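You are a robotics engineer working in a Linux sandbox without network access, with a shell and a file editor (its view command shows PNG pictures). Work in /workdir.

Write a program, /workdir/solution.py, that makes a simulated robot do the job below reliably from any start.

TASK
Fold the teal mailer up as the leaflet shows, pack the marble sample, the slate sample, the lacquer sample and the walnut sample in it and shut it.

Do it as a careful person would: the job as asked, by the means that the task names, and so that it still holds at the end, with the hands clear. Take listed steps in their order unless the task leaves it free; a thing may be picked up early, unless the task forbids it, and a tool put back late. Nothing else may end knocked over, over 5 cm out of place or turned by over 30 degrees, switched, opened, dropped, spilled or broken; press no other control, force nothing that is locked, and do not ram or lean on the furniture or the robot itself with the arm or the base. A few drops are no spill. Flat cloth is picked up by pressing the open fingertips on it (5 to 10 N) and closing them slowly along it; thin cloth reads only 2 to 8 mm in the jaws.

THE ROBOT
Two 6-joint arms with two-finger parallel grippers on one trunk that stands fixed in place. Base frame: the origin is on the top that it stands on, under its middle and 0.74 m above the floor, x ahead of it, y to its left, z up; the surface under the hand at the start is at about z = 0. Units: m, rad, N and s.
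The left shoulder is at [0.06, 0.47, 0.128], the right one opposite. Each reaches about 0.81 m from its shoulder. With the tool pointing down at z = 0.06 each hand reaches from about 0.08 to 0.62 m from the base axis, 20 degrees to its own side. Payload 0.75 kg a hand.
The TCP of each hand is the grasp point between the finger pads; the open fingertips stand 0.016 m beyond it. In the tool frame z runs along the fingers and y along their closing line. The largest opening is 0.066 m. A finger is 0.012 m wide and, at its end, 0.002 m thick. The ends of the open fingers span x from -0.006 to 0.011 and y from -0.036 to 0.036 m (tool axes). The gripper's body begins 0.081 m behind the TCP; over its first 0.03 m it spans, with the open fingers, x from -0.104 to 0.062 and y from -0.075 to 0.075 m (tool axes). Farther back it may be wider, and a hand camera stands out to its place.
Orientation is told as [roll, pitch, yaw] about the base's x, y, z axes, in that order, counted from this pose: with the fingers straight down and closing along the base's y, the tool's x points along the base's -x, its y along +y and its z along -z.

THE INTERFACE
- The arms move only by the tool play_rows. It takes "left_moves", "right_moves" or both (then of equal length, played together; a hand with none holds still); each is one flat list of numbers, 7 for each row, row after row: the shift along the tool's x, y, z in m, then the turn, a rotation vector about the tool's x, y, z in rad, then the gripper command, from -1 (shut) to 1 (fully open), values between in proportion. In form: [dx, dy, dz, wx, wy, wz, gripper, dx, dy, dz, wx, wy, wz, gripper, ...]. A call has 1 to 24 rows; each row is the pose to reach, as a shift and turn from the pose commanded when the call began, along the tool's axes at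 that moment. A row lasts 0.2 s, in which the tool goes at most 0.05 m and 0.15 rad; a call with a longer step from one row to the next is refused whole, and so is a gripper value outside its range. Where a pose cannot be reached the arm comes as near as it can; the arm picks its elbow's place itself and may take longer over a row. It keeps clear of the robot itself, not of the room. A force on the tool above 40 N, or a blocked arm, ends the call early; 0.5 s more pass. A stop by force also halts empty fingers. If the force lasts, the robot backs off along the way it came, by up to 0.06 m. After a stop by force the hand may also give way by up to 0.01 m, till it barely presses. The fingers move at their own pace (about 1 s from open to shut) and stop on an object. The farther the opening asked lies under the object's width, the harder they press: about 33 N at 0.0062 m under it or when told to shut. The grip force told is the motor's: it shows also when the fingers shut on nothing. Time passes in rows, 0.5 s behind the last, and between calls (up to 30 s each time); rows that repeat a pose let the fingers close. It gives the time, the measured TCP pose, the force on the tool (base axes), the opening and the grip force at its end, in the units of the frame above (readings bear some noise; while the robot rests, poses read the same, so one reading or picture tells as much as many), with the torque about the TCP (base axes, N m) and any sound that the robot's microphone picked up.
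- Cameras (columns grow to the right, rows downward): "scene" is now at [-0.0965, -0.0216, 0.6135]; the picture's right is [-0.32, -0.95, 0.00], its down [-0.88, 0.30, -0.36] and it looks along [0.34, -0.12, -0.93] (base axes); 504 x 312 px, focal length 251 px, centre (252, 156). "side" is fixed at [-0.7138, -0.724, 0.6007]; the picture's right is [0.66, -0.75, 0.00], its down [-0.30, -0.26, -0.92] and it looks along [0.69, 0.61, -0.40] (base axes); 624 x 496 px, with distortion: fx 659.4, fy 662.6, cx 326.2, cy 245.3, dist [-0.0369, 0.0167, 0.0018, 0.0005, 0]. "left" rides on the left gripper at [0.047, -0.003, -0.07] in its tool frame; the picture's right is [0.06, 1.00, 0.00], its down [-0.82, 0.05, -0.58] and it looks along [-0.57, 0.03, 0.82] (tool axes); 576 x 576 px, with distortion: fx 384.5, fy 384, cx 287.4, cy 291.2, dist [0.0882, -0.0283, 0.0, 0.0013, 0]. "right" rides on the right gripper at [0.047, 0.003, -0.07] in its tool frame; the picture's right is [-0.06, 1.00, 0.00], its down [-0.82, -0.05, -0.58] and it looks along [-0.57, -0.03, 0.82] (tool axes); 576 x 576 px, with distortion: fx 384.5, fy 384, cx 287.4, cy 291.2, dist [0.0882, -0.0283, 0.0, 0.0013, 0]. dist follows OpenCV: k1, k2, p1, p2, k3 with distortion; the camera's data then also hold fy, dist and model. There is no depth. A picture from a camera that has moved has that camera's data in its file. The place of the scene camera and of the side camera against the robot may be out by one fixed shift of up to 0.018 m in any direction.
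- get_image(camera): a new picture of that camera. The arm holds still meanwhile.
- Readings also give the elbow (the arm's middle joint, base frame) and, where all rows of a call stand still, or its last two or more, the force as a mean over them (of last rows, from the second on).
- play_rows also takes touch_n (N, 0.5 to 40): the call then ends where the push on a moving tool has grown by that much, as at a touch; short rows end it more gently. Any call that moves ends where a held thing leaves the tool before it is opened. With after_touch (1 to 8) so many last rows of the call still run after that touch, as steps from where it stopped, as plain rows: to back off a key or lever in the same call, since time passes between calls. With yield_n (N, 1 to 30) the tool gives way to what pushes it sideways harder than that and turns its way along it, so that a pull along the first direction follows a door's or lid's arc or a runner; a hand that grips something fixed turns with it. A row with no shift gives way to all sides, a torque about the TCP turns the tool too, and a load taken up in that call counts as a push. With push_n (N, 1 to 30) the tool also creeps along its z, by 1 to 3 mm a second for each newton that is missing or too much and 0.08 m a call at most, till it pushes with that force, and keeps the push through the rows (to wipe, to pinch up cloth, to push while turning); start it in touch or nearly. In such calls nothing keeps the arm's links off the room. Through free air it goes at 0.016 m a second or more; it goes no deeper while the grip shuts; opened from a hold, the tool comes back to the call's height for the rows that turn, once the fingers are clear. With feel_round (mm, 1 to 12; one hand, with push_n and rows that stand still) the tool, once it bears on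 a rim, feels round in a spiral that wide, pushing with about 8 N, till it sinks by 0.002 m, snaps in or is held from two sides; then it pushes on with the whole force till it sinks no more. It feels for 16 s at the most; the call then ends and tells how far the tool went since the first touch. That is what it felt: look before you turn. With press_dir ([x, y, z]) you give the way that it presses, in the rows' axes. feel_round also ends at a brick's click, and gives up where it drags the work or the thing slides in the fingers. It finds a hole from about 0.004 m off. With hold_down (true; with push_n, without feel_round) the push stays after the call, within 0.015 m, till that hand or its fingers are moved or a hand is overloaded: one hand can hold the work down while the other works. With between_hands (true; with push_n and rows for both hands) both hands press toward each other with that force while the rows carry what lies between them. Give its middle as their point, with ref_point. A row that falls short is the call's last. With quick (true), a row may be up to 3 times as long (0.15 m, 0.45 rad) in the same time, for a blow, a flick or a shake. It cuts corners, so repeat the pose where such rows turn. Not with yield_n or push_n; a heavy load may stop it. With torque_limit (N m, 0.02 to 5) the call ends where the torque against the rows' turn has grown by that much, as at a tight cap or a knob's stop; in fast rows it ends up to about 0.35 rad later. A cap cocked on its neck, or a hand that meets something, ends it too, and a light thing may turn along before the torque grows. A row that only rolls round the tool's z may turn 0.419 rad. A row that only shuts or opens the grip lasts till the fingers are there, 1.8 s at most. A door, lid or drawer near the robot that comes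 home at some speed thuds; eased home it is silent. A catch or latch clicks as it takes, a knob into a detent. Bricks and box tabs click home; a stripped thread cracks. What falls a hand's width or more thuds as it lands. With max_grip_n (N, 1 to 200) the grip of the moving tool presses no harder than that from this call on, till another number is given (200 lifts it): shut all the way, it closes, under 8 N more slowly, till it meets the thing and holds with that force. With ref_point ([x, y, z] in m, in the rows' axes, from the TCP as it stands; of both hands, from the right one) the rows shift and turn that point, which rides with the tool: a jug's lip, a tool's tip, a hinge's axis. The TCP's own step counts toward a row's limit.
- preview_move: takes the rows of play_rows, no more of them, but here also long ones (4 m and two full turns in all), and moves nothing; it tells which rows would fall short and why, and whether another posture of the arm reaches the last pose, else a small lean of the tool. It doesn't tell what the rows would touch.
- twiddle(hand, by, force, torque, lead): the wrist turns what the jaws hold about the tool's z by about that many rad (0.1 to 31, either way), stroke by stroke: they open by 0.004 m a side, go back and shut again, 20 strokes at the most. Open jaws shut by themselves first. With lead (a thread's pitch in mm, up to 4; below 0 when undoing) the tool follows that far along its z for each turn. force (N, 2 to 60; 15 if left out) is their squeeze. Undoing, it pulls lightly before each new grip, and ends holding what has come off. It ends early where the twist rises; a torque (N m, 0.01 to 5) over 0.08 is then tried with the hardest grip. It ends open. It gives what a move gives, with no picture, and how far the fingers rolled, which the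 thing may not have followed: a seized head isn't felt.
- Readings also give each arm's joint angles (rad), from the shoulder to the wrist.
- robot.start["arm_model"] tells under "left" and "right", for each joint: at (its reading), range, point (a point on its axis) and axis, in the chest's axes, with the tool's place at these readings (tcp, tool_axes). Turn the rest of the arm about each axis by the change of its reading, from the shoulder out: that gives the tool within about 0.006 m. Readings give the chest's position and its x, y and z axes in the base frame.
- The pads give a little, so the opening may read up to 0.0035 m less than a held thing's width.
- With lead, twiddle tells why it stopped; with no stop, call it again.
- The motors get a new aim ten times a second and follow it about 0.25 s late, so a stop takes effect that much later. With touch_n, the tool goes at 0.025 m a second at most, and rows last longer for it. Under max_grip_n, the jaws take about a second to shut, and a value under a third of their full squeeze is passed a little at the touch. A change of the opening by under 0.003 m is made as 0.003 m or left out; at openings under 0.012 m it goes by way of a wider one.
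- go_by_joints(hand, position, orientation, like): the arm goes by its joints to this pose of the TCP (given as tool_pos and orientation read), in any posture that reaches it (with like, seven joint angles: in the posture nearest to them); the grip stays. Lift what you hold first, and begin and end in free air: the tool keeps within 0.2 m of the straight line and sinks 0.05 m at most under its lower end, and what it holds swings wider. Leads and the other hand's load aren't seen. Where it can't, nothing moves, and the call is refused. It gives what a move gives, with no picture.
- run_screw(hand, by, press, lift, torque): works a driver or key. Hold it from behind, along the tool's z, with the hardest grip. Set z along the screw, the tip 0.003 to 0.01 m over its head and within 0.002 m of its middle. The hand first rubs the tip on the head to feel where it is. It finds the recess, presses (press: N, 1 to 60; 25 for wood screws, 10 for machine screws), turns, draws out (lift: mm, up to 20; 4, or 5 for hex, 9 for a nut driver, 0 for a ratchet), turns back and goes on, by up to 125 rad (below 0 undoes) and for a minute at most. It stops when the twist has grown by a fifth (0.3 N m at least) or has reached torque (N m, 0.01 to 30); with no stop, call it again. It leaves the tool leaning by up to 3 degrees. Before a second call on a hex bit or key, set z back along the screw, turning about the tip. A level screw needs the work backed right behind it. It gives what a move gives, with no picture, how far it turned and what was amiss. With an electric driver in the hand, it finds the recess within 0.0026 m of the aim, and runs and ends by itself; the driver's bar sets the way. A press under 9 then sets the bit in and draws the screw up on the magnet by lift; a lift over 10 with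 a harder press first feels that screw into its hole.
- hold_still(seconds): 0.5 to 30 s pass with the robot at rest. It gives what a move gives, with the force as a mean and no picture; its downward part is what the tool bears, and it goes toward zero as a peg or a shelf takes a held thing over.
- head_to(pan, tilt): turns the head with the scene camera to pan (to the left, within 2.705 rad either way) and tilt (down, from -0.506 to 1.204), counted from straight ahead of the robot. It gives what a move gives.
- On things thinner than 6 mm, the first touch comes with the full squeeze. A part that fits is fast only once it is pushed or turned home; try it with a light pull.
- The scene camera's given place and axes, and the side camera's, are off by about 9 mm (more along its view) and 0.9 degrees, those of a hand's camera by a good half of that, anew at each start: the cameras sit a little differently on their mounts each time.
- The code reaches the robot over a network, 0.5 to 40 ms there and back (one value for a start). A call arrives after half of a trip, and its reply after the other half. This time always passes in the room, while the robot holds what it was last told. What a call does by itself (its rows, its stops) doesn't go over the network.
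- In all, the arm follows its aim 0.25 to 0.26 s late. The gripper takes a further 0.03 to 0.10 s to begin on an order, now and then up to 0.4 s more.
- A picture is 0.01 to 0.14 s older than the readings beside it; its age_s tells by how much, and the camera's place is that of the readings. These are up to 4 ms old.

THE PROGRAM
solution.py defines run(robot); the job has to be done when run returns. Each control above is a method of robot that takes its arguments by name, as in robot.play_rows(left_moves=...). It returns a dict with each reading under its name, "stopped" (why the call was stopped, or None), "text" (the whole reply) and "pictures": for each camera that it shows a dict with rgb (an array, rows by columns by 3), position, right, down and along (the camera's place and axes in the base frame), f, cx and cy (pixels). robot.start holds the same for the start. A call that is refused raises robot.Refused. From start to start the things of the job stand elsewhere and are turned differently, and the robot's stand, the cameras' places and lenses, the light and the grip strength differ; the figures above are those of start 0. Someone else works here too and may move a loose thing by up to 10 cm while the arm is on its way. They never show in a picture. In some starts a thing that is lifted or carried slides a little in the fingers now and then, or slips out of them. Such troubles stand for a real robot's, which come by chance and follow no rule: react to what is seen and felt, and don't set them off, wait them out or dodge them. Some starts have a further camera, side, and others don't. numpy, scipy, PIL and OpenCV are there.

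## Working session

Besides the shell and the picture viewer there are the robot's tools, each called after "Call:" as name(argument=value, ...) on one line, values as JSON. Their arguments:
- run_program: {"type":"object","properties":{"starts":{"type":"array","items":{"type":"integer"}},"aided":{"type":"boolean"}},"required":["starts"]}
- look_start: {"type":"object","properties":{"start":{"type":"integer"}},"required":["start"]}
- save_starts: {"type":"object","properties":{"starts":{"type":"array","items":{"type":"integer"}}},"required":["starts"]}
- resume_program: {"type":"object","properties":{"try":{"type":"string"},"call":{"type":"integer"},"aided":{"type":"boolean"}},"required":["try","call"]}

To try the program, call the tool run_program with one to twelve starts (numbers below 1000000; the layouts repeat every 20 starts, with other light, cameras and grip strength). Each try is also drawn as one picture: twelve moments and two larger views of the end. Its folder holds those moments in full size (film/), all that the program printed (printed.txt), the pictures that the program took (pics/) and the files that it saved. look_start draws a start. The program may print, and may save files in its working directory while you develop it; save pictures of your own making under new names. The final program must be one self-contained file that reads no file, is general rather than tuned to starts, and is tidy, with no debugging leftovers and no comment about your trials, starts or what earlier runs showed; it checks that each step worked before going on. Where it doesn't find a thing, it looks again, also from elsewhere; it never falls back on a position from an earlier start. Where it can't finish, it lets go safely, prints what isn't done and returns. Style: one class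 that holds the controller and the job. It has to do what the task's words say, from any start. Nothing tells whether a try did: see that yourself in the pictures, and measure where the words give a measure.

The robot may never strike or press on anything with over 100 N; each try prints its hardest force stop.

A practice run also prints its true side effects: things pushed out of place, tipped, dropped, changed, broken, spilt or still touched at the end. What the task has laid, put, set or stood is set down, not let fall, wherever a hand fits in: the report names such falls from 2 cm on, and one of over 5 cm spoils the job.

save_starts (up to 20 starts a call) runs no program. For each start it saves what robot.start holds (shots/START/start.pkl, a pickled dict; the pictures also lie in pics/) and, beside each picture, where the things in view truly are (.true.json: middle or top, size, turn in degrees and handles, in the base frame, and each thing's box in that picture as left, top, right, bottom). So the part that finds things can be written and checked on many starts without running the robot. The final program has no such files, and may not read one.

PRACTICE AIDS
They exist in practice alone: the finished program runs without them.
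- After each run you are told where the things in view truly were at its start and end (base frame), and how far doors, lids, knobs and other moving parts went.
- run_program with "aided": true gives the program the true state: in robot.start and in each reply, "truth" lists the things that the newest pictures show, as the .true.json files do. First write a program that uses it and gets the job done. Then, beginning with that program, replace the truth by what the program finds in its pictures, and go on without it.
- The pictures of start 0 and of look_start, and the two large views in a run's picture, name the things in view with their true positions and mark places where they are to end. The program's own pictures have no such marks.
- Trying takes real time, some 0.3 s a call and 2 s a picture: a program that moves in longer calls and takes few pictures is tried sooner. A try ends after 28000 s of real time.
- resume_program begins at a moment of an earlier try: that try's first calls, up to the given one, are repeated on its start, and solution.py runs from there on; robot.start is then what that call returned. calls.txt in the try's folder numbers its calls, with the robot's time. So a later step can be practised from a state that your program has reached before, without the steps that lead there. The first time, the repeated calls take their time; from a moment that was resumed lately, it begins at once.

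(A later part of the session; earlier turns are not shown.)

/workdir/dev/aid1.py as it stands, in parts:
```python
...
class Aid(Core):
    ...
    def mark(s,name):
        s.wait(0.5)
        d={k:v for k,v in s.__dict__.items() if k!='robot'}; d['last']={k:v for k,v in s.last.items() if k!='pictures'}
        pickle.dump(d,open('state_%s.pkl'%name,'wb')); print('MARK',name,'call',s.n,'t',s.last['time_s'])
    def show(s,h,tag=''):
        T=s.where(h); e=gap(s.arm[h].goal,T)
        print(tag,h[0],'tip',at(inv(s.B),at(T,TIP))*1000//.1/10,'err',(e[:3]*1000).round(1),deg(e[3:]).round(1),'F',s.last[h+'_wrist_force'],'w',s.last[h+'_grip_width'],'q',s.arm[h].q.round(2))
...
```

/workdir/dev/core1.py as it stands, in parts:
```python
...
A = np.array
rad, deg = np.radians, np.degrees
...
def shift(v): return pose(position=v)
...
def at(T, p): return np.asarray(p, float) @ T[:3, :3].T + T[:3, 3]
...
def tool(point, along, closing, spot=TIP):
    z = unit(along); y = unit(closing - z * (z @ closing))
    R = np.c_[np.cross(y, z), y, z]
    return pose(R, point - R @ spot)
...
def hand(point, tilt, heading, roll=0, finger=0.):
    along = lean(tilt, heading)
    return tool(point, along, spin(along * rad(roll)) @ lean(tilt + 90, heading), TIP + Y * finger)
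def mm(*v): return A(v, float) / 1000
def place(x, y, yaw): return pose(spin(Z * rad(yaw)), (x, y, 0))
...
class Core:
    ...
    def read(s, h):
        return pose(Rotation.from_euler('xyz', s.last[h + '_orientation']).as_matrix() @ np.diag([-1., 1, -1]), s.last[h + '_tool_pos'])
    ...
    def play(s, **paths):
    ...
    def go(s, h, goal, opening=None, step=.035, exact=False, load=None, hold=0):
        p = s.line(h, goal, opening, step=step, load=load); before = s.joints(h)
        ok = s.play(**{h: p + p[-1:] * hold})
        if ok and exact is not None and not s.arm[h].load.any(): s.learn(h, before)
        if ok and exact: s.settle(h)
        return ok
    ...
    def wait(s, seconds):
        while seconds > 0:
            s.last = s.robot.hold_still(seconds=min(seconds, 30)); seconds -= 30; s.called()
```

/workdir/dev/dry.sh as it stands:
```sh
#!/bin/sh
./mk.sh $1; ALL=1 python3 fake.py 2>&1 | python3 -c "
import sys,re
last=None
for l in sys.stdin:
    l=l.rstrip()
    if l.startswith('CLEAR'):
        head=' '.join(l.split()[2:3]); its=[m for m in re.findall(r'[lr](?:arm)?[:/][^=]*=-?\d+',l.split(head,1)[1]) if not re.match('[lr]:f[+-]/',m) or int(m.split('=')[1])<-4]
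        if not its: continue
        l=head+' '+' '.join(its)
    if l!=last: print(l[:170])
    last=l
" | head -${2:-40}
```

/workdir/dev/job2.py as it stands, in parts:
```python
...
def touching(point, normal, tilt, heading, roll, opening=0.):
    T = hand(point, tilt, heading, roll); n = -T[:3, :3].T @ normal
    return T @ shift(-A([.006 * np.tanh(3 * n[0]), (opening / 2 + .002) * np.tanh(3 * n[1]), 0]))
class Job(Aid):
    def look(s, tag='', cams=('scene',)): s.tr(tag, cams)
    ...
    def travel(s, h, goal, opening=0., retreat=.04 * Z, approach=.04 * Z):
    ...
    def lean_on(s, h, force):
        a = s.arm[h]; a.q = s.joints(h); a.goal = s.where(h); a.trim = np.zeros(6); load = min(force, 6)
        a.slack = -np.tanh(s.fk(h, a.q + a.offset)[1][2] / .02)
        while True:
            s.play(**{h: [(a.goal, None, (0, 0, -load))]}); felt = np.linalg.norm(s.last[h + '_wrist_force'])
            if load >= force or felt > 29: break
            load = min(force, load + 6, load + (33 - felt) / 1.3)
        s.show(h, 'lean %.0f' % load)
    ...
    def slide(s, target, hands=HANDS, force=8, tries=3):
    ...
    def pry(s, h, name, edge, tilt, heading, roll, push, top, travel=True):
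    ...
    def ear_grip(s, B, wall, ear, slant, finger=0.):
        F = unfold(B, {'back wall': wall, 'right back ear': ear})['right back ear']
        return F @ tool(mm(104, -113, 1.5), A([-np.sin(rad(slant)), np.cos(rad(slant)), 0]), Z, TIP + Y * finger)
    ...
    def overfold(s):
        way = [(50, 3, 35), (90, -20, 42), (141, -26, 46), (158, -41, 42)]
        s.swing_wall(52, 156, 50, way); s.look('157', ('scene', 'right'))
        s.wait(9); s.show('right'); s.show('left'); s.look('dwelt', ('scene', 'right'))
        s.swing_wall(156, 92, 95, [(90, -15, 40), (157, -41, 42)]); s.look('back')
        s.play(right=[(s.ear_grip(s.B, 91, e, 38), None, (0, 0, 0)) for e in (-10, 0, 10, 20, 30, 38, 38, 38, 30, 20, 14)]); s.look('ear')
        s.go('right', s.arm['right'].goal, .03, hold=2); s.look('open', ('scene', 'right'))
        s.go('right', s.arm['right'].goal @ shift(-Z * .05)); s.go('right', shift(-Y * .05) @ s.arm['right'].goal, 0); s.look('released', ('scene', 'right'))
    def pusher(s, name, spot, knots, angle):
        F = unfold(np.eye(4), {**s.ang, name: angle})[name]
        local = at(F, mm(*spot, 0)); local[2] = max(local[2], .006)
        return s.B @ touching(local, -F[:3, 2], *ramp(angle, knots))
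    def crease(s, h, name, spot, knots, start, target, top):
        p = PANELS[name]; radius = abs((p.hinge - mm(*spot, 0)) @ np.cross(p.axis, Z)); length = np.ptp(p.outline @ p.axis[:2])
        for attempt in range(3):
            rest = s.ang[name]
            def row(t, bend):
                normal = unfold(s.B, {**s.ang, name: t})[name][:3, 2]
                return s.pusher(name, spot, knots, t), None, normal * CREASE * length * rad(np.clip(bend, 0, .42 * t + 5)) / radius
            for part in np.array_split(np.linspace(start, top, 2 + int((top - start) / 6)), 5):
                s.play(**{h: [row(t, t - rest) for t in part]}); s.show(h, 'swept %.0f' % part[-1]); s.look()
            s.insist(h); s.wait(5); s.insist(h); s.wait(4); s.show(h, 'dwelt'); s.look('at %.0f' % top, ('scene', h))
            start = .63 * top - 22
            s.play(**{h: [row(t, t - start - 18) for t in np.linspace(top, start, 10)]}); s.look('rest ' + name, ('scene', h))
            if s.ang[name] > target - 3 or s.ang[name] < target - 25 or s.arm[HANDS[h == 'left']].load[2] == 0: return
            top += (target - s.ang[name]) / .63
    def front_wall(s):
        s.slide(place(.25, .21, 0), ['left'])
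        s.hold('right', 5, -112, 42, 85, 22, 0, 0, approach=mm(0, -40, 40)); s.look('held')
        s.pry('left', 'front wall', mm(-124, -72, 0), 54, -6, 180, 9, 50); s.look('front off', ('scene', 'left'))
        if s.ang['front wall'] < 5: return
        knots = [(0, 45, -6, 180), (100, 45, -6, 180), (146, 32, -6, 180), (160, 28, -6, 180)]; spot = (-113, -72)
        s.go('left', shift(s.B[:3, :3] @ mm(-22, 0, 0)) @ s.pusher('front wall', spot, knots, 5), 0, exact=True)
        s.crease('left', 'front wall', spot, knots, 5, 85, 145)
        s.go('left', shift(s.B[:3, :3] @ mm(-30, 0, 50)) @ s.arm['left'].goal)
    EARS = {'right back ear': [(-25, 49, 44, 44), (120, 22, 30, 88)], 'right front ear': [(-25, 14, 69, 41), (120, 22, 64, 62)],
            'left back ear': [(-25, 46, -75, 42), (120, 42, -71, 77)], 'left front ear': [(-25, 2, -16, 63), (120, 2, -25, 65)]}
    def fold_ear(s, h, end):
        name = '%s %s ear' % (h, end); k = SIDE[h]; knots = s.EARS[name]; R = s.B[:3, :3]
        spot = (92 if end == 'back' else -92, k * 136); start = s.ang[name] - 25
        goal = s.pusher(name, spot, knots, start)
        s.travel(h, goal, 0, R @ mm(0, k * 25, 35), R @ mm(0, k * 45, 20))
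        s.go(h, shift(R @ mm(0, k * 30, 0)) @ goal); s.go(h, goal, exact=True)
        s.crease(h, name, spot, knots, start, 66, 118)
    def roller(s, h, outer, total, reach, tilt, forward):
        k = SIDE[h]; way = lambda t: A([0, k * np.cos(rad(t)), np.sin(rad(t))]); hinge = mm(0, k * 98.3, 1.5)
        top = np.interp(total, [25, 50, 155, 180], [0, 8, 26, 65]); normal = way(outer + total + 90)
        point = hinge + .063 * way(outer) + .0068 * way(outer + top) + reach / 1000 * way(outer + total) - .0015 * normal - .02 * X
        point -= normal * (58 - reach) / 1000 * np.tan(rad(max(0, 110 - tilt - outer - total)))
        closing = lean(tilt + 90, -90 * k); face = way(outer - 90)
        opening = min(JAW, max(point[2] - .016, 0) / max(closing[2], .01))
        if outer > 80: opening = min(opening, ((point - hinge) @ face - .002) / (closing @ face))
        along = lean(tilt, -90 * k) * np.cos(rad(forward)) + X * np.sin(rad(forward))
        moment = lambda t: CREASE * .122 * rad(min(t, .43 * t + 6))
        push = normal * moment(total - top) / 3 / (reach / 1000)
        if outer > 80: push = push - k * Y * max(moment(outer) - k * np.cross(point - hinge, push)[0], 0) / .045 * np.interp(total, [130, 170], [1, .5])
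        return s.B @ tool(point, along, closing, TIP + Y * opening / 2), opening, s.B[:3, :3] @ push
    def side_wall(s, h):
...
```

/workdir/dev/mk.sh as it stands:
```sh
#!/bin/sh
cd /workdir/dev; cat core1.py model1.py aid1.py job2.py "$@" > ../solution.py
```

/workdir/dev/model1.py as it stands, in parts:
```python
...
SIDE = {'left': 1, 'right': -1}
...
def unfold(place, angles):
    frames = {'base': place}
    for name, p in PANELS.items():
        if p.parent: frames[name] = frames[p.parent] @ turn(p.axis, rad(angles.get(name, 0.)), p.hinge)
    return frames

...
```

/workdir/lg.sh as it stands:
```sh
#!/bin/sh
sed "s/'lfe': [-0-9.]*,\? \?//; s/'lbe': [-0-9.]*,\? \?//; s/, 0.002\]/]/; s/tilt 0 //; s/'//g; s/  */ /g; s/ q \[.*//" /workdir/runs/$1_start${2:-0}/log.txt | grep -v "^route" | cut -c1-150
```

```bash
cd /workdir; python3 -c "
import cv2,numpy as np
a=cv2.imread('runs/039_start0/pics/308_right.png'); b=cv2.imread('runs/039_start0/pics/307_scene.png')
b=cv2.resize(b,None,fx=576/312,fy=576/312)
cv2.imwrite('pics/t.png',np.hstack([a,b]))
"; ls runs/039_start0/film; ls pics; cat runs/039_start0/printed.txt | head -30
```

```text
00_284s.png
01_285s.png
02_292s.png
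03_295s.png
04_297s.png
05_299s.png
06_300s.png
07_302s.png
08_305s.png
09_308s.png
10_311s.png
11_311s.png
a.png
hand3.png
lay.png
t.png
trk.png
```

View /workdir/pics/t.png

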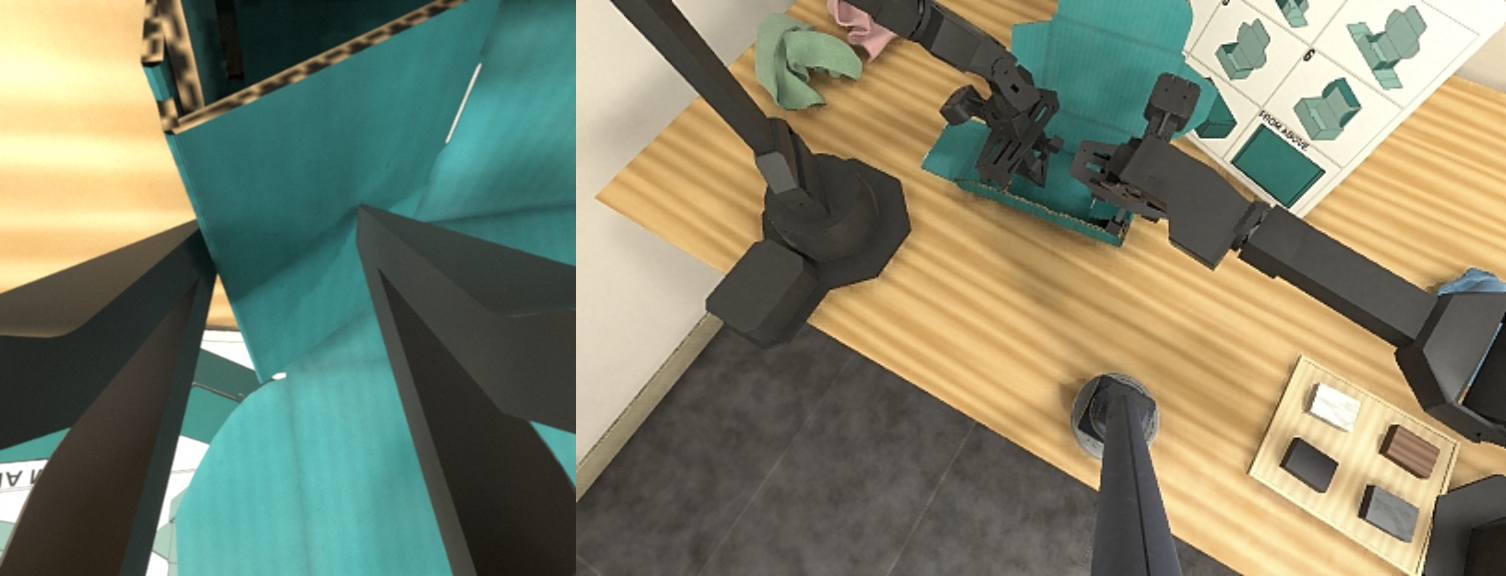

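View /workdir/runs/039_start0/film.png

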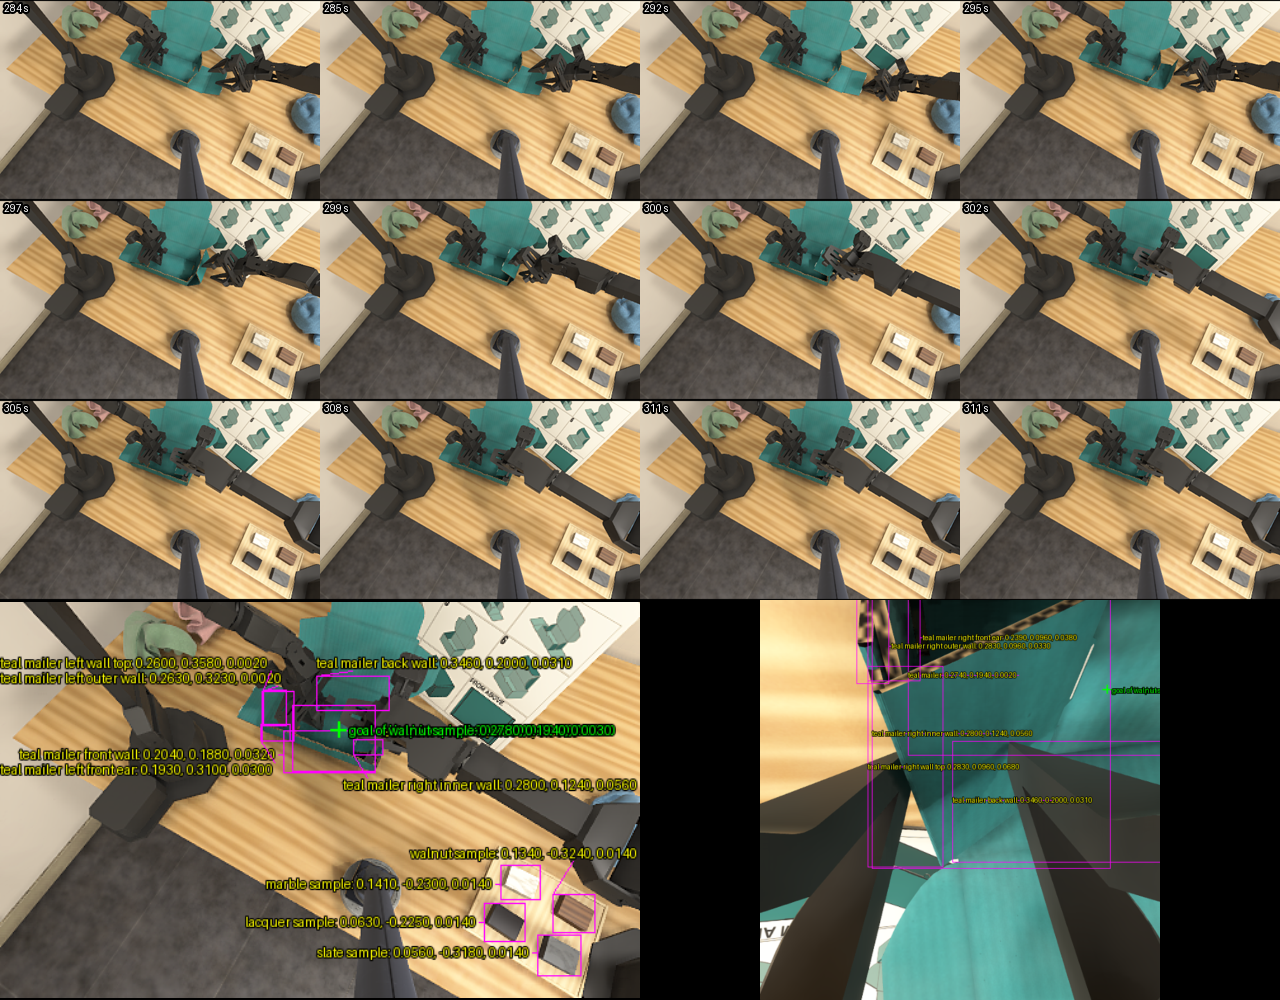

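```bash
cd /workdir/dev; python3 - <<'E'
s=open('job2.py').read()
s=s.replace("""        s.play(right=[(s.ear_grip(s.B, 91, e, 38), None, (0, 0, 0)) for e in (-10, 0, 10, 20, 30, 38, 38, 38, 30, 20, 14)]); s.look('ear')
""","""        s.play(right=[(s.ear_grip(s.B, 90, e, 38), None, (0, 0, 0)) for e in range(-10, 60, 8)]); s.wait(4); s.show('right'); s.look('ear')
        s.play(right=[(s.ear_grip(s.B, 90, e, 38), None, (0, 0, 0)) for e in (46, 38, 30)])
""")
s=s.replace("""            for part in np.array_split(np.linspace(start, top, 2 + int((top - start) / 6)), 5):""","""            for part in np.array_split(np.linspace(start, top, 2 + int((top - start) / 6)), 3):""")
a=s.index("    EARS = {"); b=s.index("    def roller")
s=s[:a]+'''    def grip_front(s):
        goal = s.B @ hand(mm(-61.3, 52, 33), 12, -90, 90)
        s.travel('left', goal, .05, approach=.06 * Z); s.go('left', goal, exact=True); s.go('left', goal, 0, hold=4); s.show('left', 'gripped')
        s.lean_on('left', 15); s.look('front gripped')
    EARS = {'right back ear': [(10, 41, 83, -197), (140, 42, 66, -175)], 'right front ear': [(-28, 38, 109, -165), (125, 38, 89, -195)]}
    def fold_ear(s, h, end):
        name = '%s %s ear' % (h, end); k = SIDE[h]; knots = s.EARS[name]; R = s.B[:3, :3]
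        spot = (79.5 if end == 'back' else -79.5, k * 138); start = s.ang[name] - 22
        goal = s.pusher(name, spot, knots, start); away = R @ mm(0, k * 35, 10)
        s.travel(h, shift(away) @ goal, 0, R @ mm(0, k * 25, 25), R @ mm(0, k * 10, 15))
        s.go(h, shift(away) @ goal); s.go(h, goal, exact=True); s.show(h, 'behind')
        s.crease(h, name, spot, knots, start, 78, 136)
'''+s[b:]
open('job2.py','w').write(s)
E
cat > exp40.py <<'E'
def run(robot):
    s=Job(robot,('034_start0','held')); s.overfold(); s.mark('raised')
    s.front_wall(); s.mark('front')
    s.grip_front(); s.mark('upright')
    s.fold_ear('right','back'); s.mark('rbe')
    s.fold_ear('right','front'); s.mark('ears')
FAKE={'157':{'back wall':150,'right back ear':-40},'back':{'back wall':92,'right back ear':-15},'ear':{'back wall':90,'right back ear':54},'open':{'right back ear':28},'slid':{'B':(.26,.21,0),'back wall':84,'left back ear':-17},'front off':{'front wall':20},'rest front wall':{'front wall':85,'right front ear':-7,'left front ear':-7},'front gripped':{'front wall':90},'rest right back ear':{'right back ear':80},'rest right front ear':{'right front ear':80}}
E
./dry.sh exp40.py 60
```

```text
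swing_wall<overfold:382 r:f-/right lid wing=-8 r:rail/right lid wing=0 r:d405/hand=2 l:cube/hand=5
swing_wall<overfold:384 r:f+/right back ear=-6 r:f-/right back ear=-5 r:d405/hand=-1
overfold:385 r:f-/right back ear=-5
overfold:386 r:f+/right back ear=-6
go<overfold:387 r:f+/right back ear=-5
MARK raised call 88 t 123.3
route right cost 0.17 trials 6 rows 17 ends [-0.045  0.028]
route left cost 0.07 trials 0 rows 3 ends [0.017 0.03 ]
MARK front call 119 t 171.19999999999993
route left cost 0.32 trials 3 rows 32 ends [0.03 0.03]
go<grip_front:418 l:f+/front wall=-6
lean_on<grip_front:419 l:f+/front wall=-6
MARK upright call 129 t 191.39999999999992
go<travel<fold_ear:425 r:f-/table=-13 r:f+/table=-8 r:f-/right outer wall=-6 r:f-/right wall top=-6
route right cost 0.24 trials 7 rows 24 ends [0.021 0.03 ]
go<fold_ear:426 r:lim5=6
crease<fold_ear:427 r:f-/right back ear=-6 r:f+/right back ear=-5
crease<fold_ear:427 r:f+/right back ear=-5
crease<fold_ear:427 r:cube/right back ear=3
MARK rbe call 141 t 221.99999999999991
route right cost 0.08 trials 6 rows 8 ends [0.03  0.027]
crease<fold_ear:427 r:f-/right front ear=-5
crease<fold_ear:427 r:f-/front wall=-10 r:f-/right front ear=-6 r:f+/right front ear=-6
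MARK ears call 152 t 246.09999999999994
 time 246.09999999999994
```

Call:
resume_program(try="034_start0", call=78, aided=true)

```text
start 0: the program ran to its end; ended at 276 s after 141 calls; force stops 0; side effects: mailer front is still touched; picture: runs/040_start0/film.png
truly, at the start (base frame, m): teal mailer middle [0.125, 0.146, 0.002], turned -92.0 degrees; marble sample middle [0.141, -0.23, 0.014], turned 179.0 degrees; teal mailer inside top [0.129, 0.146, 0.003], turned -92.0 degrees; slate sample middle [0.056, -0.318, 0.014], turned 179.0 degrees; lacquer sample middle [0.063, -0.225, 0.014], turned 173.0 degrees; walnut sample middle [0.134, -0.324, 0.014], turned 173.0 degrees; fingertip towel middle [0.454, 0.679, 0.019], its own corners [[0.475, 0.755, 0.003], [0.546, 0.674, 0.003], [0.334, 0.617, 0.003], [0.465, 0.736, 0.029]], 33% lying open; teal mailer left lid wing middle [0.315, 0.249, 0.002], turned to 0.0 degrees (shut 90.0, open 0.0); blue pyjama top middle [0.324, -0.4, 0.029], its own corners (two of the hem, then the upper outer ends) [[0.372, -0.42, 0.002], [0.306, -0.414, 0.001], [0.238, -0.42, 0.001], [0.389, -0.362, 0.001]], the middle of its top edge [0.269, -0.385, 0.022], 20% lying open; fingertip towel middle [0.28, 0.71, 0.023], its own corners [[0.336, 0.695, 0.003], [0.292, 0.608, 0.003], [0.227, 0.621, 0.003], [0.358, 0.745, 0.003]], 27% lying open; teal mailer left back ear middle [0.222, 0.265, 0.002], turned to 0.0 degrees (shut 90.0, open 0.0); teal mailer left inner wall middle [0.133, 0.345, 0.002], turned to 0.0 degrees (shut 90.0, open 0.0); teal mailer left wall top middle [0.132, 0.311, 0.002], turned to 0.0 degrees (shut 90.0, open 0.0); sample board middle [0.098, -0.274, 0.005], turned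 176.0 degrees; teal mailer left outer wall middle [0.13, 0.276, 0.002], turned to 0.0 degrees (shut 90.0, open 0.0); teal mailer tuck flap middle [0.397, 0.135, 0.002], turned to -0.0 degrees (shut 90.0, open 0.0)
truly, at the end (base frame, m): teal mailer middle [0.259, 0.208, 0.002], turned -91.0 degrees; marble sample middle [0.141, -0.23, 0.014], turned 179.0 degrees; teal mailer inside top [0.263, 0.208, 0.003], turned -91.0 degrees; slate sample middle [0.056, -0.318, 0.014], turned 179.0 degrees; lacquer sample middle [0.063, -0.225, 0.014], turned 173.0 degrees; walnut sample middle [0.134, -0.324, 0.014], turned 173.0 degrees; teal mailer right front ear middle [0.224, 0.113, 0.032], turned to 88.8 degrees (shut 90.0, open 0.0); teal mailer right outer wall middle [0.258, 0.078, 0.002], turned to 0.0 degrees (shut 90.0, open 0.0); teal mailer right wall top middle [0.258, 0.044, 0.002], turned to 0.3 degrees (shut 90.0, open 0.0); teal mailer front wall middle [0.198, 0.209, 0.033], turned to 89.9 degrees (shut 90.0, open 0.0); teal mailer left front ear middle [0.192, 0.331, 0.032], turned to -15.7 degrees (shut 90.0, open 0.0); teal mailer right back ear middle [0.303, 0.108, 0.038], turned to 78.6 degrees (shut 90.0, open 0.0); teal mailer right inner wall middle [0.257, 0.009, 0.002], turned to 0.0 degrees (shut 90.0, open 0.0); teal mailer left outer wall middle [0.261, 0.338, 0.002], turned to 0.1 degrees (shut 90.0, open 0.0); teal mailer back wall middle [0.33, 0.208, 0.032], turned to 73.0 degrees (shut 90.0, open 0.0); teal mailer left back ear middle [0.338, 0.329, 0.028], turned to -16.2 degrees (shut 90.0, open 0.0)
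truly, parts that move: teal mailer left lid wing turns from 90 (shut) to 0 (open) degrees: 0 at the start, 0 to 0.2 on the way, 0.2 at the end; teal mailer left back ear turns from 90 (shut) to 0 (open) degrees: 0 at the start, -16.3 to 0 on the way, -16.2 at the end; teal mailer left inner wall turns from 90 (shut) to 0 (open) degrees: 0 at the start, 0 to 0 on the way, 0 at the end; teal mailer left wall top turns from 90 (shut) to 0 (open) degrees: 0 at the start, 0 to 0 on the way, 0 at the end; teal mailer left outer wall turns from 90 (shut) to 0 (open) degrees: 0 at the start, 0 to 0.1 on the way, 0.1 at the end; teal mailer tuck flap turns from 90 (shut) to 0 (open) degrees: -0 at the start, -1.2 to -0 on the way, -1.2 at the end; teal mailer right back ear turns from 90 (shut) to 0 (open) degrees: 3 at the start, -36.2 to 140.4 on the way, 78.6 at the end; teal mailer front wall turns from 90 (shut) to 0 (open) degrees: -0 at the start, -0 to 150 on the way, 89.9 at the end
```

```bash
cd /workdir; ./lg.sh 040
```

```text
swung 156 r tip [ 31.7 -111.8 32.1] err [ 4.5 -2.4 3.1] [ 0.7 1.4 -2.4] F [-2.3, -10.0, 23.0] w 0.0036
TR 157 t 100.0 [0.206, 0.203] 1.2 {rbe: -32.8, bwa: 145.2}
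 r tip [ 29.5 -109.8 30.1] err [ 1.8 -1.3 1.2] [-0. 0.8 -1.9] F [-3.0, -5.7, 20.2] w 0.0024
 l tip [-111.2 -49.9 3. ] err [-3.3 1.4 -0.1] [-0.3 0.2 0.1] F [-1.8, 0.9, 23.3] w 0.0
TR dwelt t 109.5 [0.206, 0.203] 1.5 {rbe: -36.2, l: -6.0, tf: -1.2, bwa: 149.6}
swung 92 r tip [ 63.1 -113.2 42.6] err [-1.7 -0.7 -1.4] [-0.5 -0.2 0.5] F [-4.6, -9.2, 2.5] w 0.0018
TR back t 113.1 [0.206, 0.203] 1.1 {rbe: -17.1, bwa: 92.0}
 r tip [ 45.9 -104.5 41.8] err [-1. 1.2 -2.1] [-0.5 -0.2 0.1] F [-1.0, -6.6, 4.2] w 0.0018
TR ear t 120.1 [0.206, 0.204] 1.6 {rbe: 53.9, bwa: 89.7}
TR open t 122.9 [0.206, 0.204] 1.9 {rbe: 19.0, bwa: 88.3}
TR released t 124.7 [0.206, 0.204] 1.9 {rbe: 19.0, bwa: 88.3}
MARK raised call 98 t 125.8
TR slid t 127.5 [0.256, 0.21] 0.8 {rbe: 18.6, bwa: 83.7}
slid l tip [-109.5 -47.6 3.2] err [-2.5 2.3 0.1] [-0.1 0. -0. ] F [-4.2, -1.8, 12.9] w 0.0
lean 12 l tip [-109.4 -47.6 3.1] err [ 0.1 0.1 -0.2] [-0.3 -0.1 0.1] F [-0.9, -4.6, 20.4] w 0.0
lean 22 r tip [ 3.5 -114.8 1. ] err [ 0. -0.4 -0.2] [-0.3 -0.4 0.6] F [4.4, 9.4, 18.9] w 0.0
TR held t 140.9 [0.256, 0.21] 0.8 {rbe: 18.6, bwa: 83.7}
lean 5 l tip [-119.9 -73.4 27. ] err [-0.1 0. -0. ] [-0. -0. -0.] F [-2.7, -0.9, 15.8] w 0.0642
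slid l tip [-106.3 -72.7 28.2] err [-2.2 1.3 1. ] [-0. -0.3 0.3] F [-11.7, -0.8, 6.9] w 0.066
pried l tip [-87.8 -72.5 69.7] err [-6. 1.5 -5.3] [0.5 0.4 0. ] F [-10.6, 2.0, -0.1] w 0.066
TR pried t 154.1 [0.259, 0.208] -0.1 {rbe: 18.6, fwa: 41.6, bwa: 83.7}
TR front off t 154.9 [0.259, 0.208] -0.1 {rbe: 18.6, fwa: 15.3, bwa: 83.7}
swept 52 l tip [-96.6 -75. 39.8] err [-0.5 -1.6 0. ] [ 0.3 -0.6 -0.4] F [-3.6, 0.9, -4.9] w 0.0
TR t 160.5 [0.26, 0.208, 0.004] -0.2 tilt 2 {rowa: 1.7, rbe: 18.6, fwa: 54.4, bwa: 83.6}
swept 98 l tip [-52.6 -75.1 53.8] err [ 4.1 -1.5 2.1] [-0.2 -0.8 0.4] F [-4.6, -5.4, -3.4] w 0.0
TR t 162.6 [0.26, 0.208, 0.003] -0.3 tilt 1 {rowa: 0.6, rbe: 18.6, fwa: 103.7, bwa: 83.6}
swept 145 l tip [-21.4 -72.8 36.8] err [-1.4 0.2 4.5] [ 0.3 -0.8 -0.1] F [-10.5, 8.4, 15.9] w 0.0
TR t 164.8 [0.26, 0.208] -0.3 {rfe: -6.8, rbe: 18.6, fwa: 141.1, bwa: 83.6, }
dwelt l tip [-20.3 -71.9 31.1] err [-0.1 1.1 -1.1] [0.1 0.1 0.4] F [0.6, -1.7, 3.8] w 0.0
TR at 145 t 179.1 [0.26, 0.207] -0.5 {rbe: 18.6, rfe: -27.8, fwa: 146.8, bwa: 83.6, }
TR rest front wall t 181.6 [0.26, 0.207] -0.5 {rbe: 18.6, rfe: -15.8, fwa: 88.3, bwa: 83.6, }
MARK front call 153 t 183.6
gripped l tip [-62.4 51.9 33.4] err [-1. -0. 0.4] [0.1 0.2 0. ] F [-0.8, 1.4, 1.0] w 0.0018
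lean 15 l tip [-62.8 51.9 33.2] err [-0.4 -0. -0.2] [-0.1 -0.1 -0. ] F [0.8, -5.9, 13.4] w 0.0018
TR front gripped t 206.4 [0.26, 0.207] -0.4 {rbe: 18.5, fwa: 90.2, rfe: -15.8}
MARK upright call 167 t 207.4
behind r tip [ 73.6 -138.5 18.2] err [ 0. -0.3 -1. ] [ 0. 0.5 -0.4] F [-3.1, -6.5, 0.5] w 0.0
swept 43 r tip [ 39.2 -129.4 15.9] err [-2. -0.1 -6. ] [-0.6 0.4 0.1] F [4.4, 4.0, -2.7] w 0.0
TR t 221.7 [0.26, 0.207] -0.6 {rbe: 47.3, fwa: 90.0, rfe: -15.8}
swept 90 r tip [ 23.8 -99.1 20.1] err [-0.4 0.2 -2.9] [-0. 0. 0.1] F [-2.3, -7.0, 0.9] w 0.0
TR t 223.8 [0.26, 0.207] -0.6 {rbe: 90.9, fwa: 90.0, rfe: -15.8, bwa: 81.2}
swept 136 r tip [ 33.6 -65.8 18.3] err [ 4.5 -1.3 -4.6] [-0.6 -0.6 -0.2] F [-2.5, -8.3, 0.2] w 0.0
TR t 226.0 [0.26, 0.207] -0.6 {rbe: 140.4, fwa: 90.0, bwa: 79.6, rfe: -15.8}
dwelt r tip [ 27.6 -63.5 25. ] err [-1.3 0.8 2. ] [ 0.2 -0.4 0.5] F [1.8, 3.7, -1.9] w 0.0
TR at 136 t 240.3 [0.26, 0.208] -0.4 {rbe: 133.6, fwa: 90.0, bwa: 75.3, rfe: -15.8}
TR rest right back ear t 242.8 [0.26, 0.208] -0.5 {rbe: 78.7, fwa: 90.0, rfe: -15.8}
MARK rbe call 192 t 243.9
behind r tip [ -95.4 -128.1 20.3] err [-0.8 -0.7 -1.3] [-0.4 -0.2 0.2] F [1.8, 4.5, -2.5] w 0.0
swept 16 r tip [ -58.9 -136.4 20.8] err [-2.2 1.9 1.3] [ 0. -0.2 0.5] F [-4.3, -5.4, 1.0] w 0.0
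TR t 253.5 [0.26, 0.208] -0.5 {rfe: 20.1, fwa: 90.0, rbe: 78.6, bwa: 73.0}
swept 76 r tip [ -23.2 -108.6 17.6] err [ 1.3 0.7 -0.5] [-0.2 0. -0.4] F [-2.6, -7.9, 1.1] w 0.0
TR t 256.0 [0.26, 0.208] -0.5 {rfe: 76.9, fwa: 90.1, rbe: 78.6, bwa: 73.0}
swept 136 r tip [-27.5 -66. 16.8] err [-3. -0.3 -2.5] [-0.1 0.4 0. ] F [-0.6, -8.8, 1.9] w 0.0
TR t 258.5 [0.26, 0.208] -0.5 {rfe: 152.7, fwa: 90.0, rbe: 78.6, bwa: 73.0}
dwelt r tip [-25.5 -67.2 15.4] err [-1. -1.5 -3.8] [-0.5 0.3 0. ] F [1.6, 2.4, -1.8] w 0.0
TR at 136 t 272.9 [0.259, 0.208] -0.5 {rfe: 143.6, fwa: 89.8, rbe: 78.6, bwa: 73.0, }
TR rest right front ear t 275.4 [0.259, 0.208] -0.5 {rfe: 88.8, fwa: 89.8, rbe: 78.6, bwa: 73.0, }
MARK ears call 219 t 276.4
```

```bash
cd /workdir/dev; cat exp33.py; ./../lg.sh 033 | grep -A8 "rest right front ear" | tail -8; cat p12.py
```

```text
def run(robot):
    s=Job(robot,('032_start0','front')); s.look('start')
    s.hold('left',-12,45,16,-90,14,90,0)
    s.go('right',shift(mm(0,-30,50))@s.arm['right'].goal,load=(0,0,0))
    s.slide(place(.275,.215,0),['left']); s.ease('left')
    s.fold_ear('right','back'); s.fold_ear('right','front'); s.mark('ears')
    if min(s.ang['right back ear'],s.ang['right front ear'])<50: return
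    s.pry('right','right inner wall',mm(-25,-226,0),49,90,0,5,64); s.look('side off',('scene','right'))
    s.slide(place(.27,.19,0),['left']); s.ease('left'); s.mark('pried')
    s.side_wall('right'); s.mark('pinched')
    s.go('right',s.arm['right'].goal,.03,hold=2); s.look('let go',('scene','right'))
FAKE={'start':{'B':(.262,.209,0),'back wall':76,'front wall':85,'right back ear':-4,'right front ear':-2},'slid':[{'B':(.275,.215,0)},{'B':(.27,.19,0)}],'rest right back ear':{'right back ear':74},'rest right front ear':{'right front ear':74},'side off':{'right wall top':14,'right inner wall':14}}
MARK ears call 209 t 262.8
bear 5 z -0.3 r tip [ -25.3 -217.2 25.2] err [-0.2 -1.4 0.1] [-0.4 -0.2 0.1] F [0.7, -6.1, 11.0] w 0.0648
slid r tip [ -22.7 -208.9 25.4] err [ 2.5 -5.1 0.2] [-0.2 0. -0.2] F [-6.8, -23.6, 15.3] w 0.0657
pried r tip [ -20.2 -169.8 84.7] err [ 4.7 -0.3 4.6] [ 0.4 -0.2 -0.5] F [-1.9, -9.2, 8.3] w 0.0651
TR pried t 280.0 [0.279, 0.218] 2.2 {riwa: 59.1, fwa: 74.8, rwat: 7.5, bwa: 73.6, rfe: 73.4, }
TR side off t 280.7 [0.279, 0.218] 2.2 {riwa: 25.9, fwa: 74.8, bwa: 73.6, rfe: 73.4}
TR slid t 282.3 [0.272, 0.189] 3.5 {fwa: 74.8, riwa: 25.4, rfe: 73.0, bwa: 72.9, rbe: 68.7}
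slid l tip [-15.1 44.3 4.9] err [0.3 2.1 0.3] [-0.1 -0.4 0.1] F [-2.8, 6.4, 13.2] w 0.0
from plan import *
import sys,plan
exec(open('job2.py').read().split('class Job')[0])
side='right'; k=SIDE[side]; wall=sys.argv[1]; d=1 if wall=='back' else -1
B=place(.265,.205,0)
name='%s %s ear'%(side,wall); c=CLOUD[name]; hi=c[(abs(c[:,0])-.0615)>(.8 if d>0 else 1.1)*(abs(c[:,1])-.095)]
e0,e1=(10,140) if d>0 else (-28,125)
def steps(x,es):
    out=[]
    for e in es:
        t=(e-e0)/(e1-e0); ang={'back wall':86,'front wall':90,side+' front ear':-7}; ang[name]=e
        if wall=='front': ang[side+' back ear']=82
        F=unfold(np.eye(4),ang)[name]
        T=touching(at(F,mm(d*(61.5+18),k*138,0)),-F[:3,2],*(x[:3]*(1-t)+x[3:6]*t))
        out.append((e,ang,{side:(T,0)}))
    return out
def f(x,es=np.linspace(e0,e1,5).round()):
    st=steps(x,es); v,w=score(B,st,[(side,name)]); tot=np.exp(v)
    for e,ang,H in st:
        L=at(inv(H[side][0])@unfold(np.eye(4),ang)[name],hi)
        dd=min((L@hulls(0)[n][0][:,:3].T+hulls(0)[n][0][:,3]).max(1).min() for n in('f+','f-'))*1000-1.5
        tot+=np.exp(-(dd+4)/3); w=min(w,(dd+6,'shaft@%d'%e))
    return np.log(tot),w
g=[(f(A([t,-k*h,r]*2,float),(e0,e1))[0],[t,-k*h,r]*2) for t in(30,45,58) for h in(35,55,75,95) for r in range(-180,180,30)]
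g.sort(); seen=[]
for v,x in g:
    if all(abs((x[2]-y[2]+180)%360-180)>50 for y in seen): seen.append(x)
for x in seen[:4]:
    r=search(f,[x],A([5,9,12,5,9,12]),[0,-180,-270,0,-180,-270],[75,180,270,75,180,270],n=220)[0]; print(name,r,flush=True)
```

```bash
cd /workdir/dev; cat >> job2.py <<'E'
    def nudge(s, h):
        k = SIDE[h]; name = h + ' lid wing'; R = s.B[:3, :3]
        def behind(wall):
            F = unfold(np.eye(4), {**s.ang, 'back wall': wall})[name]
            return s.B @ touching(at(F, mm(195, k * 122, 0)), -F[:3, 2], 62, -k * 105, 90)
        first = s.ang['back wall'] - 10; away = R @ mm(0, k * 40, 0)
        s.travel(h, shift(away) @ behind(first), 0, approach=away / 2); s.go(h, behind(first), exact=None)
        s.go(h, behind(95), step=.015, hold=3); s.look('nudged')
        s.go(h, behind(80), step=.01); s.go(h, shift(away) @ behind(80)); s.look('let be')
E
cat > exp41.py <<'E'
def run(robot):
    s=Job(robot,('040_start0','ears')); s.look('start')
    s.pry('right','right inner wall',mm(-25,-226,0),49,90,0,5,64); s.look('side off',('scene','right'))
    s.slide(place(.27,.19,0),['left']); s.mark('pried')
    s.nudge('right'); s.mark('nudged')
    first,opening,_=s.roller('right',0,25,46,44,0); s.travel('right',shift(mm(0,-28,0))@first,opening,mm(0,-10,0))
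    s.side_wall('right'); s.mark('pinched')
    s.go('right',s.arm['right'].goal,.03,hold=2); s.look('let go',('scene','right'))
FAKE={'start':{'B':(.259,.208,0)},'slid':{'B':(.27,.19,0)},'side off':{'right inner wall':25},'nudged':{'back wall':90},'let be':{'back wall':86}}
E
./dry.sh exp41.py 60
```

```text
route right cost 0.15 trials 6 rows 15 ends [0.016 0.03 ]
slide:333 l:f+/front wall=-6
MARK pried call 234 t 300.7
route right cost 0.09 trials 0 rows 9 ends [ 0.03  -0.062]
travel<nudge:457 r/leaf=-52 rarm/leaf=-6
go<nudge:457 r/leaf=-56 rarm/leaf=-18
go<nudge:458 r/leaf=-45 rarm/leaf=-5 r:f+/right lid wing=-5
go<nudge:459 r/leaf=-9 r:f-/right lid wing=-6
go<nudge:459 r/leaf=-18
MARK nudged call 241 t 311.59999999999997
go<travel:286 r/leaf=-18
route right cost 0.11 trials 6 rows 11 ends [-0.019 -0.005]
travel:302 r/leaf=-10
MARK pinched call 255 t 334.99999999999983
 time 336.09999999999985
```

```bash
cd /workdir/dev; python3 - <<'E'
s=open('job2.py').read()
a=s.index("    def nudge")
s=s[:a]+'''    def nudge(s, h):
        k = SIDE[h]; name = h + ' back ear'
        def astride(wall, ear):
            F = unfold(s.B, {'back wall': wall, name: ear})[name]
            return F @ tool(mm(100, k * 128, 1.5), A([-np.cos(rad(22)), -k * np.sin(rad(22)), 0]), -k * Z)
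        wall, ear = s.ang['back wall'], s.ang[name]
        s.travel(h, astride(wall, ear), .04, approach=s.B[:3, :3] @ mm(-15, 0, 45)); s.go(h, astride(wall, ear), exact=None); s.go(h, astride(wall, ear), 0, hold=3)
        s.go(h, astride(93, 92), step=.006, hold=3); s.show(h, 'nudged'); s.look('nudged')
        s.go(h, astride(91, 86), .04, hold=2); s.look('let be')
'''
open('job2.py','w').write(s)
E
sed -i "s/opening,mm(0,-10,0))/opening,mm(-15,0,45))/" exp41.py; ./dry.sh exp41.py 60
```

```text
route right cost 0.15 trials 6 rows 15 ends [0.016 0.03 ]
slide:333 l:f+/front wall=-6
MARK pried call 234 t 300.7
route right cost 0.18 trials 6 rows 18 ends [ 0.03 -0.01]
go<nudge:457 r:d405/tuck flap=-17 r:reach=3 r:d405/lid=4
   ik miss 0.003
go<nudge:457 r:d405/tuck flap=-18 r:d405/lid=-15 r:d405/right lid wing=-8
   ik miss 0.003
go<nudge:458 r:d405/tuck flap=-19 r:d405/lid=-3
   ik miss 0.036
go<nudge:459 r:d405/tuck flap=-20 r:d405/lid=2 r:reach=2
   ik miss 0.056
MARK nudged call 241 t 312.59999999999997
go<travel:286 r:d405/tuck flap=-16 r:reach=2 r:d405/lid=3
   ik miss 0.044
route right cost 0.32 trials 8 rows 32 ends [-0.021 -0.011]
travel:302 r:d405/tuck flap=-11 r:reach=0
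   ik miss 0.452
travel:302 r:reach=2
go<side_wall:446 r:reach=2
   ik miss 0.388
   ik miss 0.389
   ik miss 0.388
settle<go<side_wall:446 r:ik=-669 r:f+/table=-147 r:f-/table=-144 r:rail/table=-108
   ik miss 0.388
go<side_wall:446 r:ik=-673 r:f+/table=-130 r:f-/table=-127 r:rail/table=-92
   ik miss 0.374
side_wall:448 r:ik=-668 r:f+/table=-135 r:f-/table=-128 r:rail/table=-91
   ik miss 0.354
side_wall:448 r:ik=-665 r:f+/table=-143 r:f-/table=-123 r:rail/table=-91
   ik miss 0.349
side_wall:448 r:ik=-658 r:f+/table=-145 r:f-/table=-122 r:rail/table=-91
   ik miss 0.303
side_wall:448 r:ik=-698 r:f+/table=-146 r:f-/table=-124 r:rail/table=-91
   ik miss 0.228
side_wall:448 r:ik=-740 r:f+/table=-143 r:f-/table=-127 r:rail/table=-91
   ik miss 0.217
side_wall:448 r:ik=-798 r:f+/table=-196 r:rail/table=-176
   ik miss 0.195
side_wall:448 r:ik=-851 r:f+/table=-133 r:f-/table=-121
   ik miss 0.139
side_wall:448 r:ik=-628 r:f+/table=-132 r:f-/table=-122
   ik miss 0.105
go<side_wall:450 r:ik=-774 r:f+/table=-128 r:f-/table=-125
   ik miss 0.104
MARK pinched call 260 t 348.09999999999985
go:146 r:ik=-774 r:f+/table=-134 r:f-/table=-118
   ik miss 0.104
 time 349.1999999999999
```

```bash
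cd /workdir/dev; python3 - <<'E'
s=open('job2.py').read()
a=s.index("    def nudge")
s=s[:a]+'''    def nudge(s, h):
        k = SIDE[h]; name = h + ' lid wing'; R = s.B[:3, :3]
        def behind(wall):
            F = unfold(np.eye(4), {**s.ang, 'back wall': wall})[name]
            return s.B @ touching(at(F, mm(185, k * 120, -3)), -F[:3, 2], 62, -k * 78, 180)
        first = s.ang['back wall'] - 7; away = R @ mm(0, k * 40, 0)
        s.travel(h, shift(away) @ behind(first), 0, approach=away / 2); s.go(h, behind(first), exact=None)
        s.go(h, behind(96), step=.015, hold=3); s.look('nudged')
        s.go(h, behind(78), step=.008); s.go(h, shift(away) @ behind(78)); s.look('let be')
'''
open('job2.py','w').write(s)
E
sed -i "s/opening,mm(-15,0,45))/opening,mm(-20,-10,0))/" exp41.py; ./dry.sh exp41.py 20
```

```text
route right cost 0.15 trials 6 rows 15 ends [0.016 0.03 ]
slide:333 l:f+/front wall=-6
MARK pried call 234 t 300.7
route right cost 0.17 trials 6 rows 17 ends [0.03  0.008]
go<nudge:458 r:f-/right lid wing=-5 r:f+/right lid wing=-5
go<nudge:459 r:f-/right lid wing=-5
MARK nudged call 242 t 315.29999999999995
route right cost 0.27 trials 9 rows 27 ends [ 0.028 -0.005]
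MARK pinched call 257 t 342.59999999999985
 time 343.6999999999999
```

Call:
resume_program(try="040_start0", call=219, aided=true)

```text
start 0: the program ran to its end; ended at 343 s after 63 calls; force stops 0; side effects: mailer front is still touched; mailer right side is still touched; mailer right inner is still touched; picture: runs/041_start0/film.png
truly, at the start (base frame, m): teal mailer middle [0.125, 0.146, 0.002], turned -92.0 degrees; marble sample middle [0.141, -0.23, 0.014], turned 179.0 degrees; teal mailer inside top [0.129, 0.146, 0.003], turned -92.0 degrees; slate sample middle [0.056, -0.318, 0.014], turned 179.0 degrees; lacquer sample middle [0.063, -0.225, 0.014], turned 173.0 degrees; walnut sample middle [0.134, -0.324, 0.014], turned 173.0 degrees; fingertip towel middle [0.454, 0.679, 0.019], its own corners [[0.475, 0.755, 0.003], [0.546, 0.674, 0.003], [0.334, 0.617, 0.003], [0.465, 0.736, 0.029]], 33% lying open; teal mailer left lid wing middle [0.315, 0.249, 0.002], turned to 0.0 degrees (shut 90.0, open 0.0); blue pyjama top middle [0.324, -0.4, 0.029], its own corners (two of the hem, then the upper outer ends) [[0.372, -0.42, 0.002], [0.306, -0.414, 0.001], [0.238, -0.42, 0.001], [0.389, -0.362, 0.001]], the middle of its top edge [0.269, -0.385, 0.022], 20% lying open; fingertip towel middle [0.28, 0.71, 0.023], its own corners [[0.336, 0.695, 0.003], [0.292, 0.608, 0.003], [0.227, 0.621, 0.003], [0.358, 0.745, 0.003]], 27% lying open; teal mailer left back ear middle [0.222, 0.265, 0.002], turned to 0.0 degrees (shut 90.0, open 0.0); teal mailer left inner wall middle [0.133, 0.345, 0.002], turned to 0.0 degrees (shut 90.0, open 0.0); teal mailer left wall top middle [0.132, 0.311, 0.002], turned to 0.0 degrees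 (shut 90.0, open 0.0); sample board middle [0.098, -0.274, 0.005], turned 176.0 degrees; teal mailer left outer wall middle [0.13, 0.276, 0.002], turned to 0.0 degrees (shut 90.0, open 0.0); teal mailer tuck flap middle [0.397, 0.135, 0.002], turned to -0.0 degrees (shut 90.0, open 0.0)
truly, at the end (base frame, m): teal mailer middle [0.276, 0.194, 0.002], turned -89.0 degrees; marble sample middle [0.141, -0.23, 0.014], turned 179.0 degrees; teal mailer inside top [0.28, 0.194, 0.003], turned -89.0 degrees; slate sample middle [0.056, -0.318, 0.014], turned 179.0 degrees; lacquer sample middle [0.063, -0.225, 0.014], turned 173.0 degrees; walnut sample middle [0.134, -0.324, 0.014], turned 173.0 degrees; teal mailer right wall top middle [0.278, 0.097, 0.068], turned to 9.8 degrees (shut 90.0, open 0.0); teal mailer right inner wall middle [0.277, 0.119, 0.049], turned to 126.3 degrees (shut 90.0, open 0.0); teal mailer right outer wall middle [0.278, 0.096, 0.033], turned to 90.4 degrees (shut 90.0, open 0.0); teal mailer right front ear middle [0.244, 0.099, 0.031], turned to 90.0 degrees (shut 90.0, open 0.0); teal mailer front wall middle [0.214, 0.193, 0.033], turned to 90.6 degrees (shut 90.0, open 0.0); teal mailer right back ear middle [0.316, 0.1, 0.035], turned to 90.0 degrees (shut 90.0, open 0.0); teal mailer left front ear middle [0.205, 0.314, 0.032], turned to -15.7 degrees (shut 90.0, open 0.0); teal mailer left outer wall middle [0.273, 0.324, 0.002], turned to 0.5 degrees (shut 90.0, open 0.0); teal mailer right lid wing middle [0.354, 0.085, 0.125], turned to 1.4 degrees (shut 90.0, open 0.0); teal mailer back wall middle [0.341, 0.196, 0.033], turned to 82.3 degrees (shut 90.0, open 0.0)
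truly, parts that move: teal mailer left lid wing turns from 90 (shut) to 0 (open) degrees: 0 at the start, 0 to 0.2 on the way, 0.2 at the end; teal mailer left back ear turns from 90 (shut) to 0 (open) degrees: 0 at the start, -16.3 to 0 on the way, -16.2 at the end; teal mailer left inner wall turns from 90 (shut) to 0 (open) degrees: 0 at the start, 0 to 0 on the way, -0 at the end; teal mailer left wall top turns from 90 (shut) to 0 (open) degrees: 0 at the start, 0 to 0 on the way, 0 at the end; teal mailer left outer wall turns from 90 (shut) to 0 (open) degrees: 0 at the start, 0 to 0.6 on the way, 0.5 at the end; teal mailer tuck flap turns from 90 (shut) to 0 (open) degrees: -0 at the start, -1.2 to -0 on the way, -1.2 at the end; teal mailer right back ear turns from 90 (shut) to 0 (open) degrees: 3 at the start, -36.2 to 140.4 on the way, 90 at the end; teal mailer front wall turns from 90 (shut) to 0 (open) degrees: -0 at the start, -0 to 150 on the way, 90.6 at the end
```

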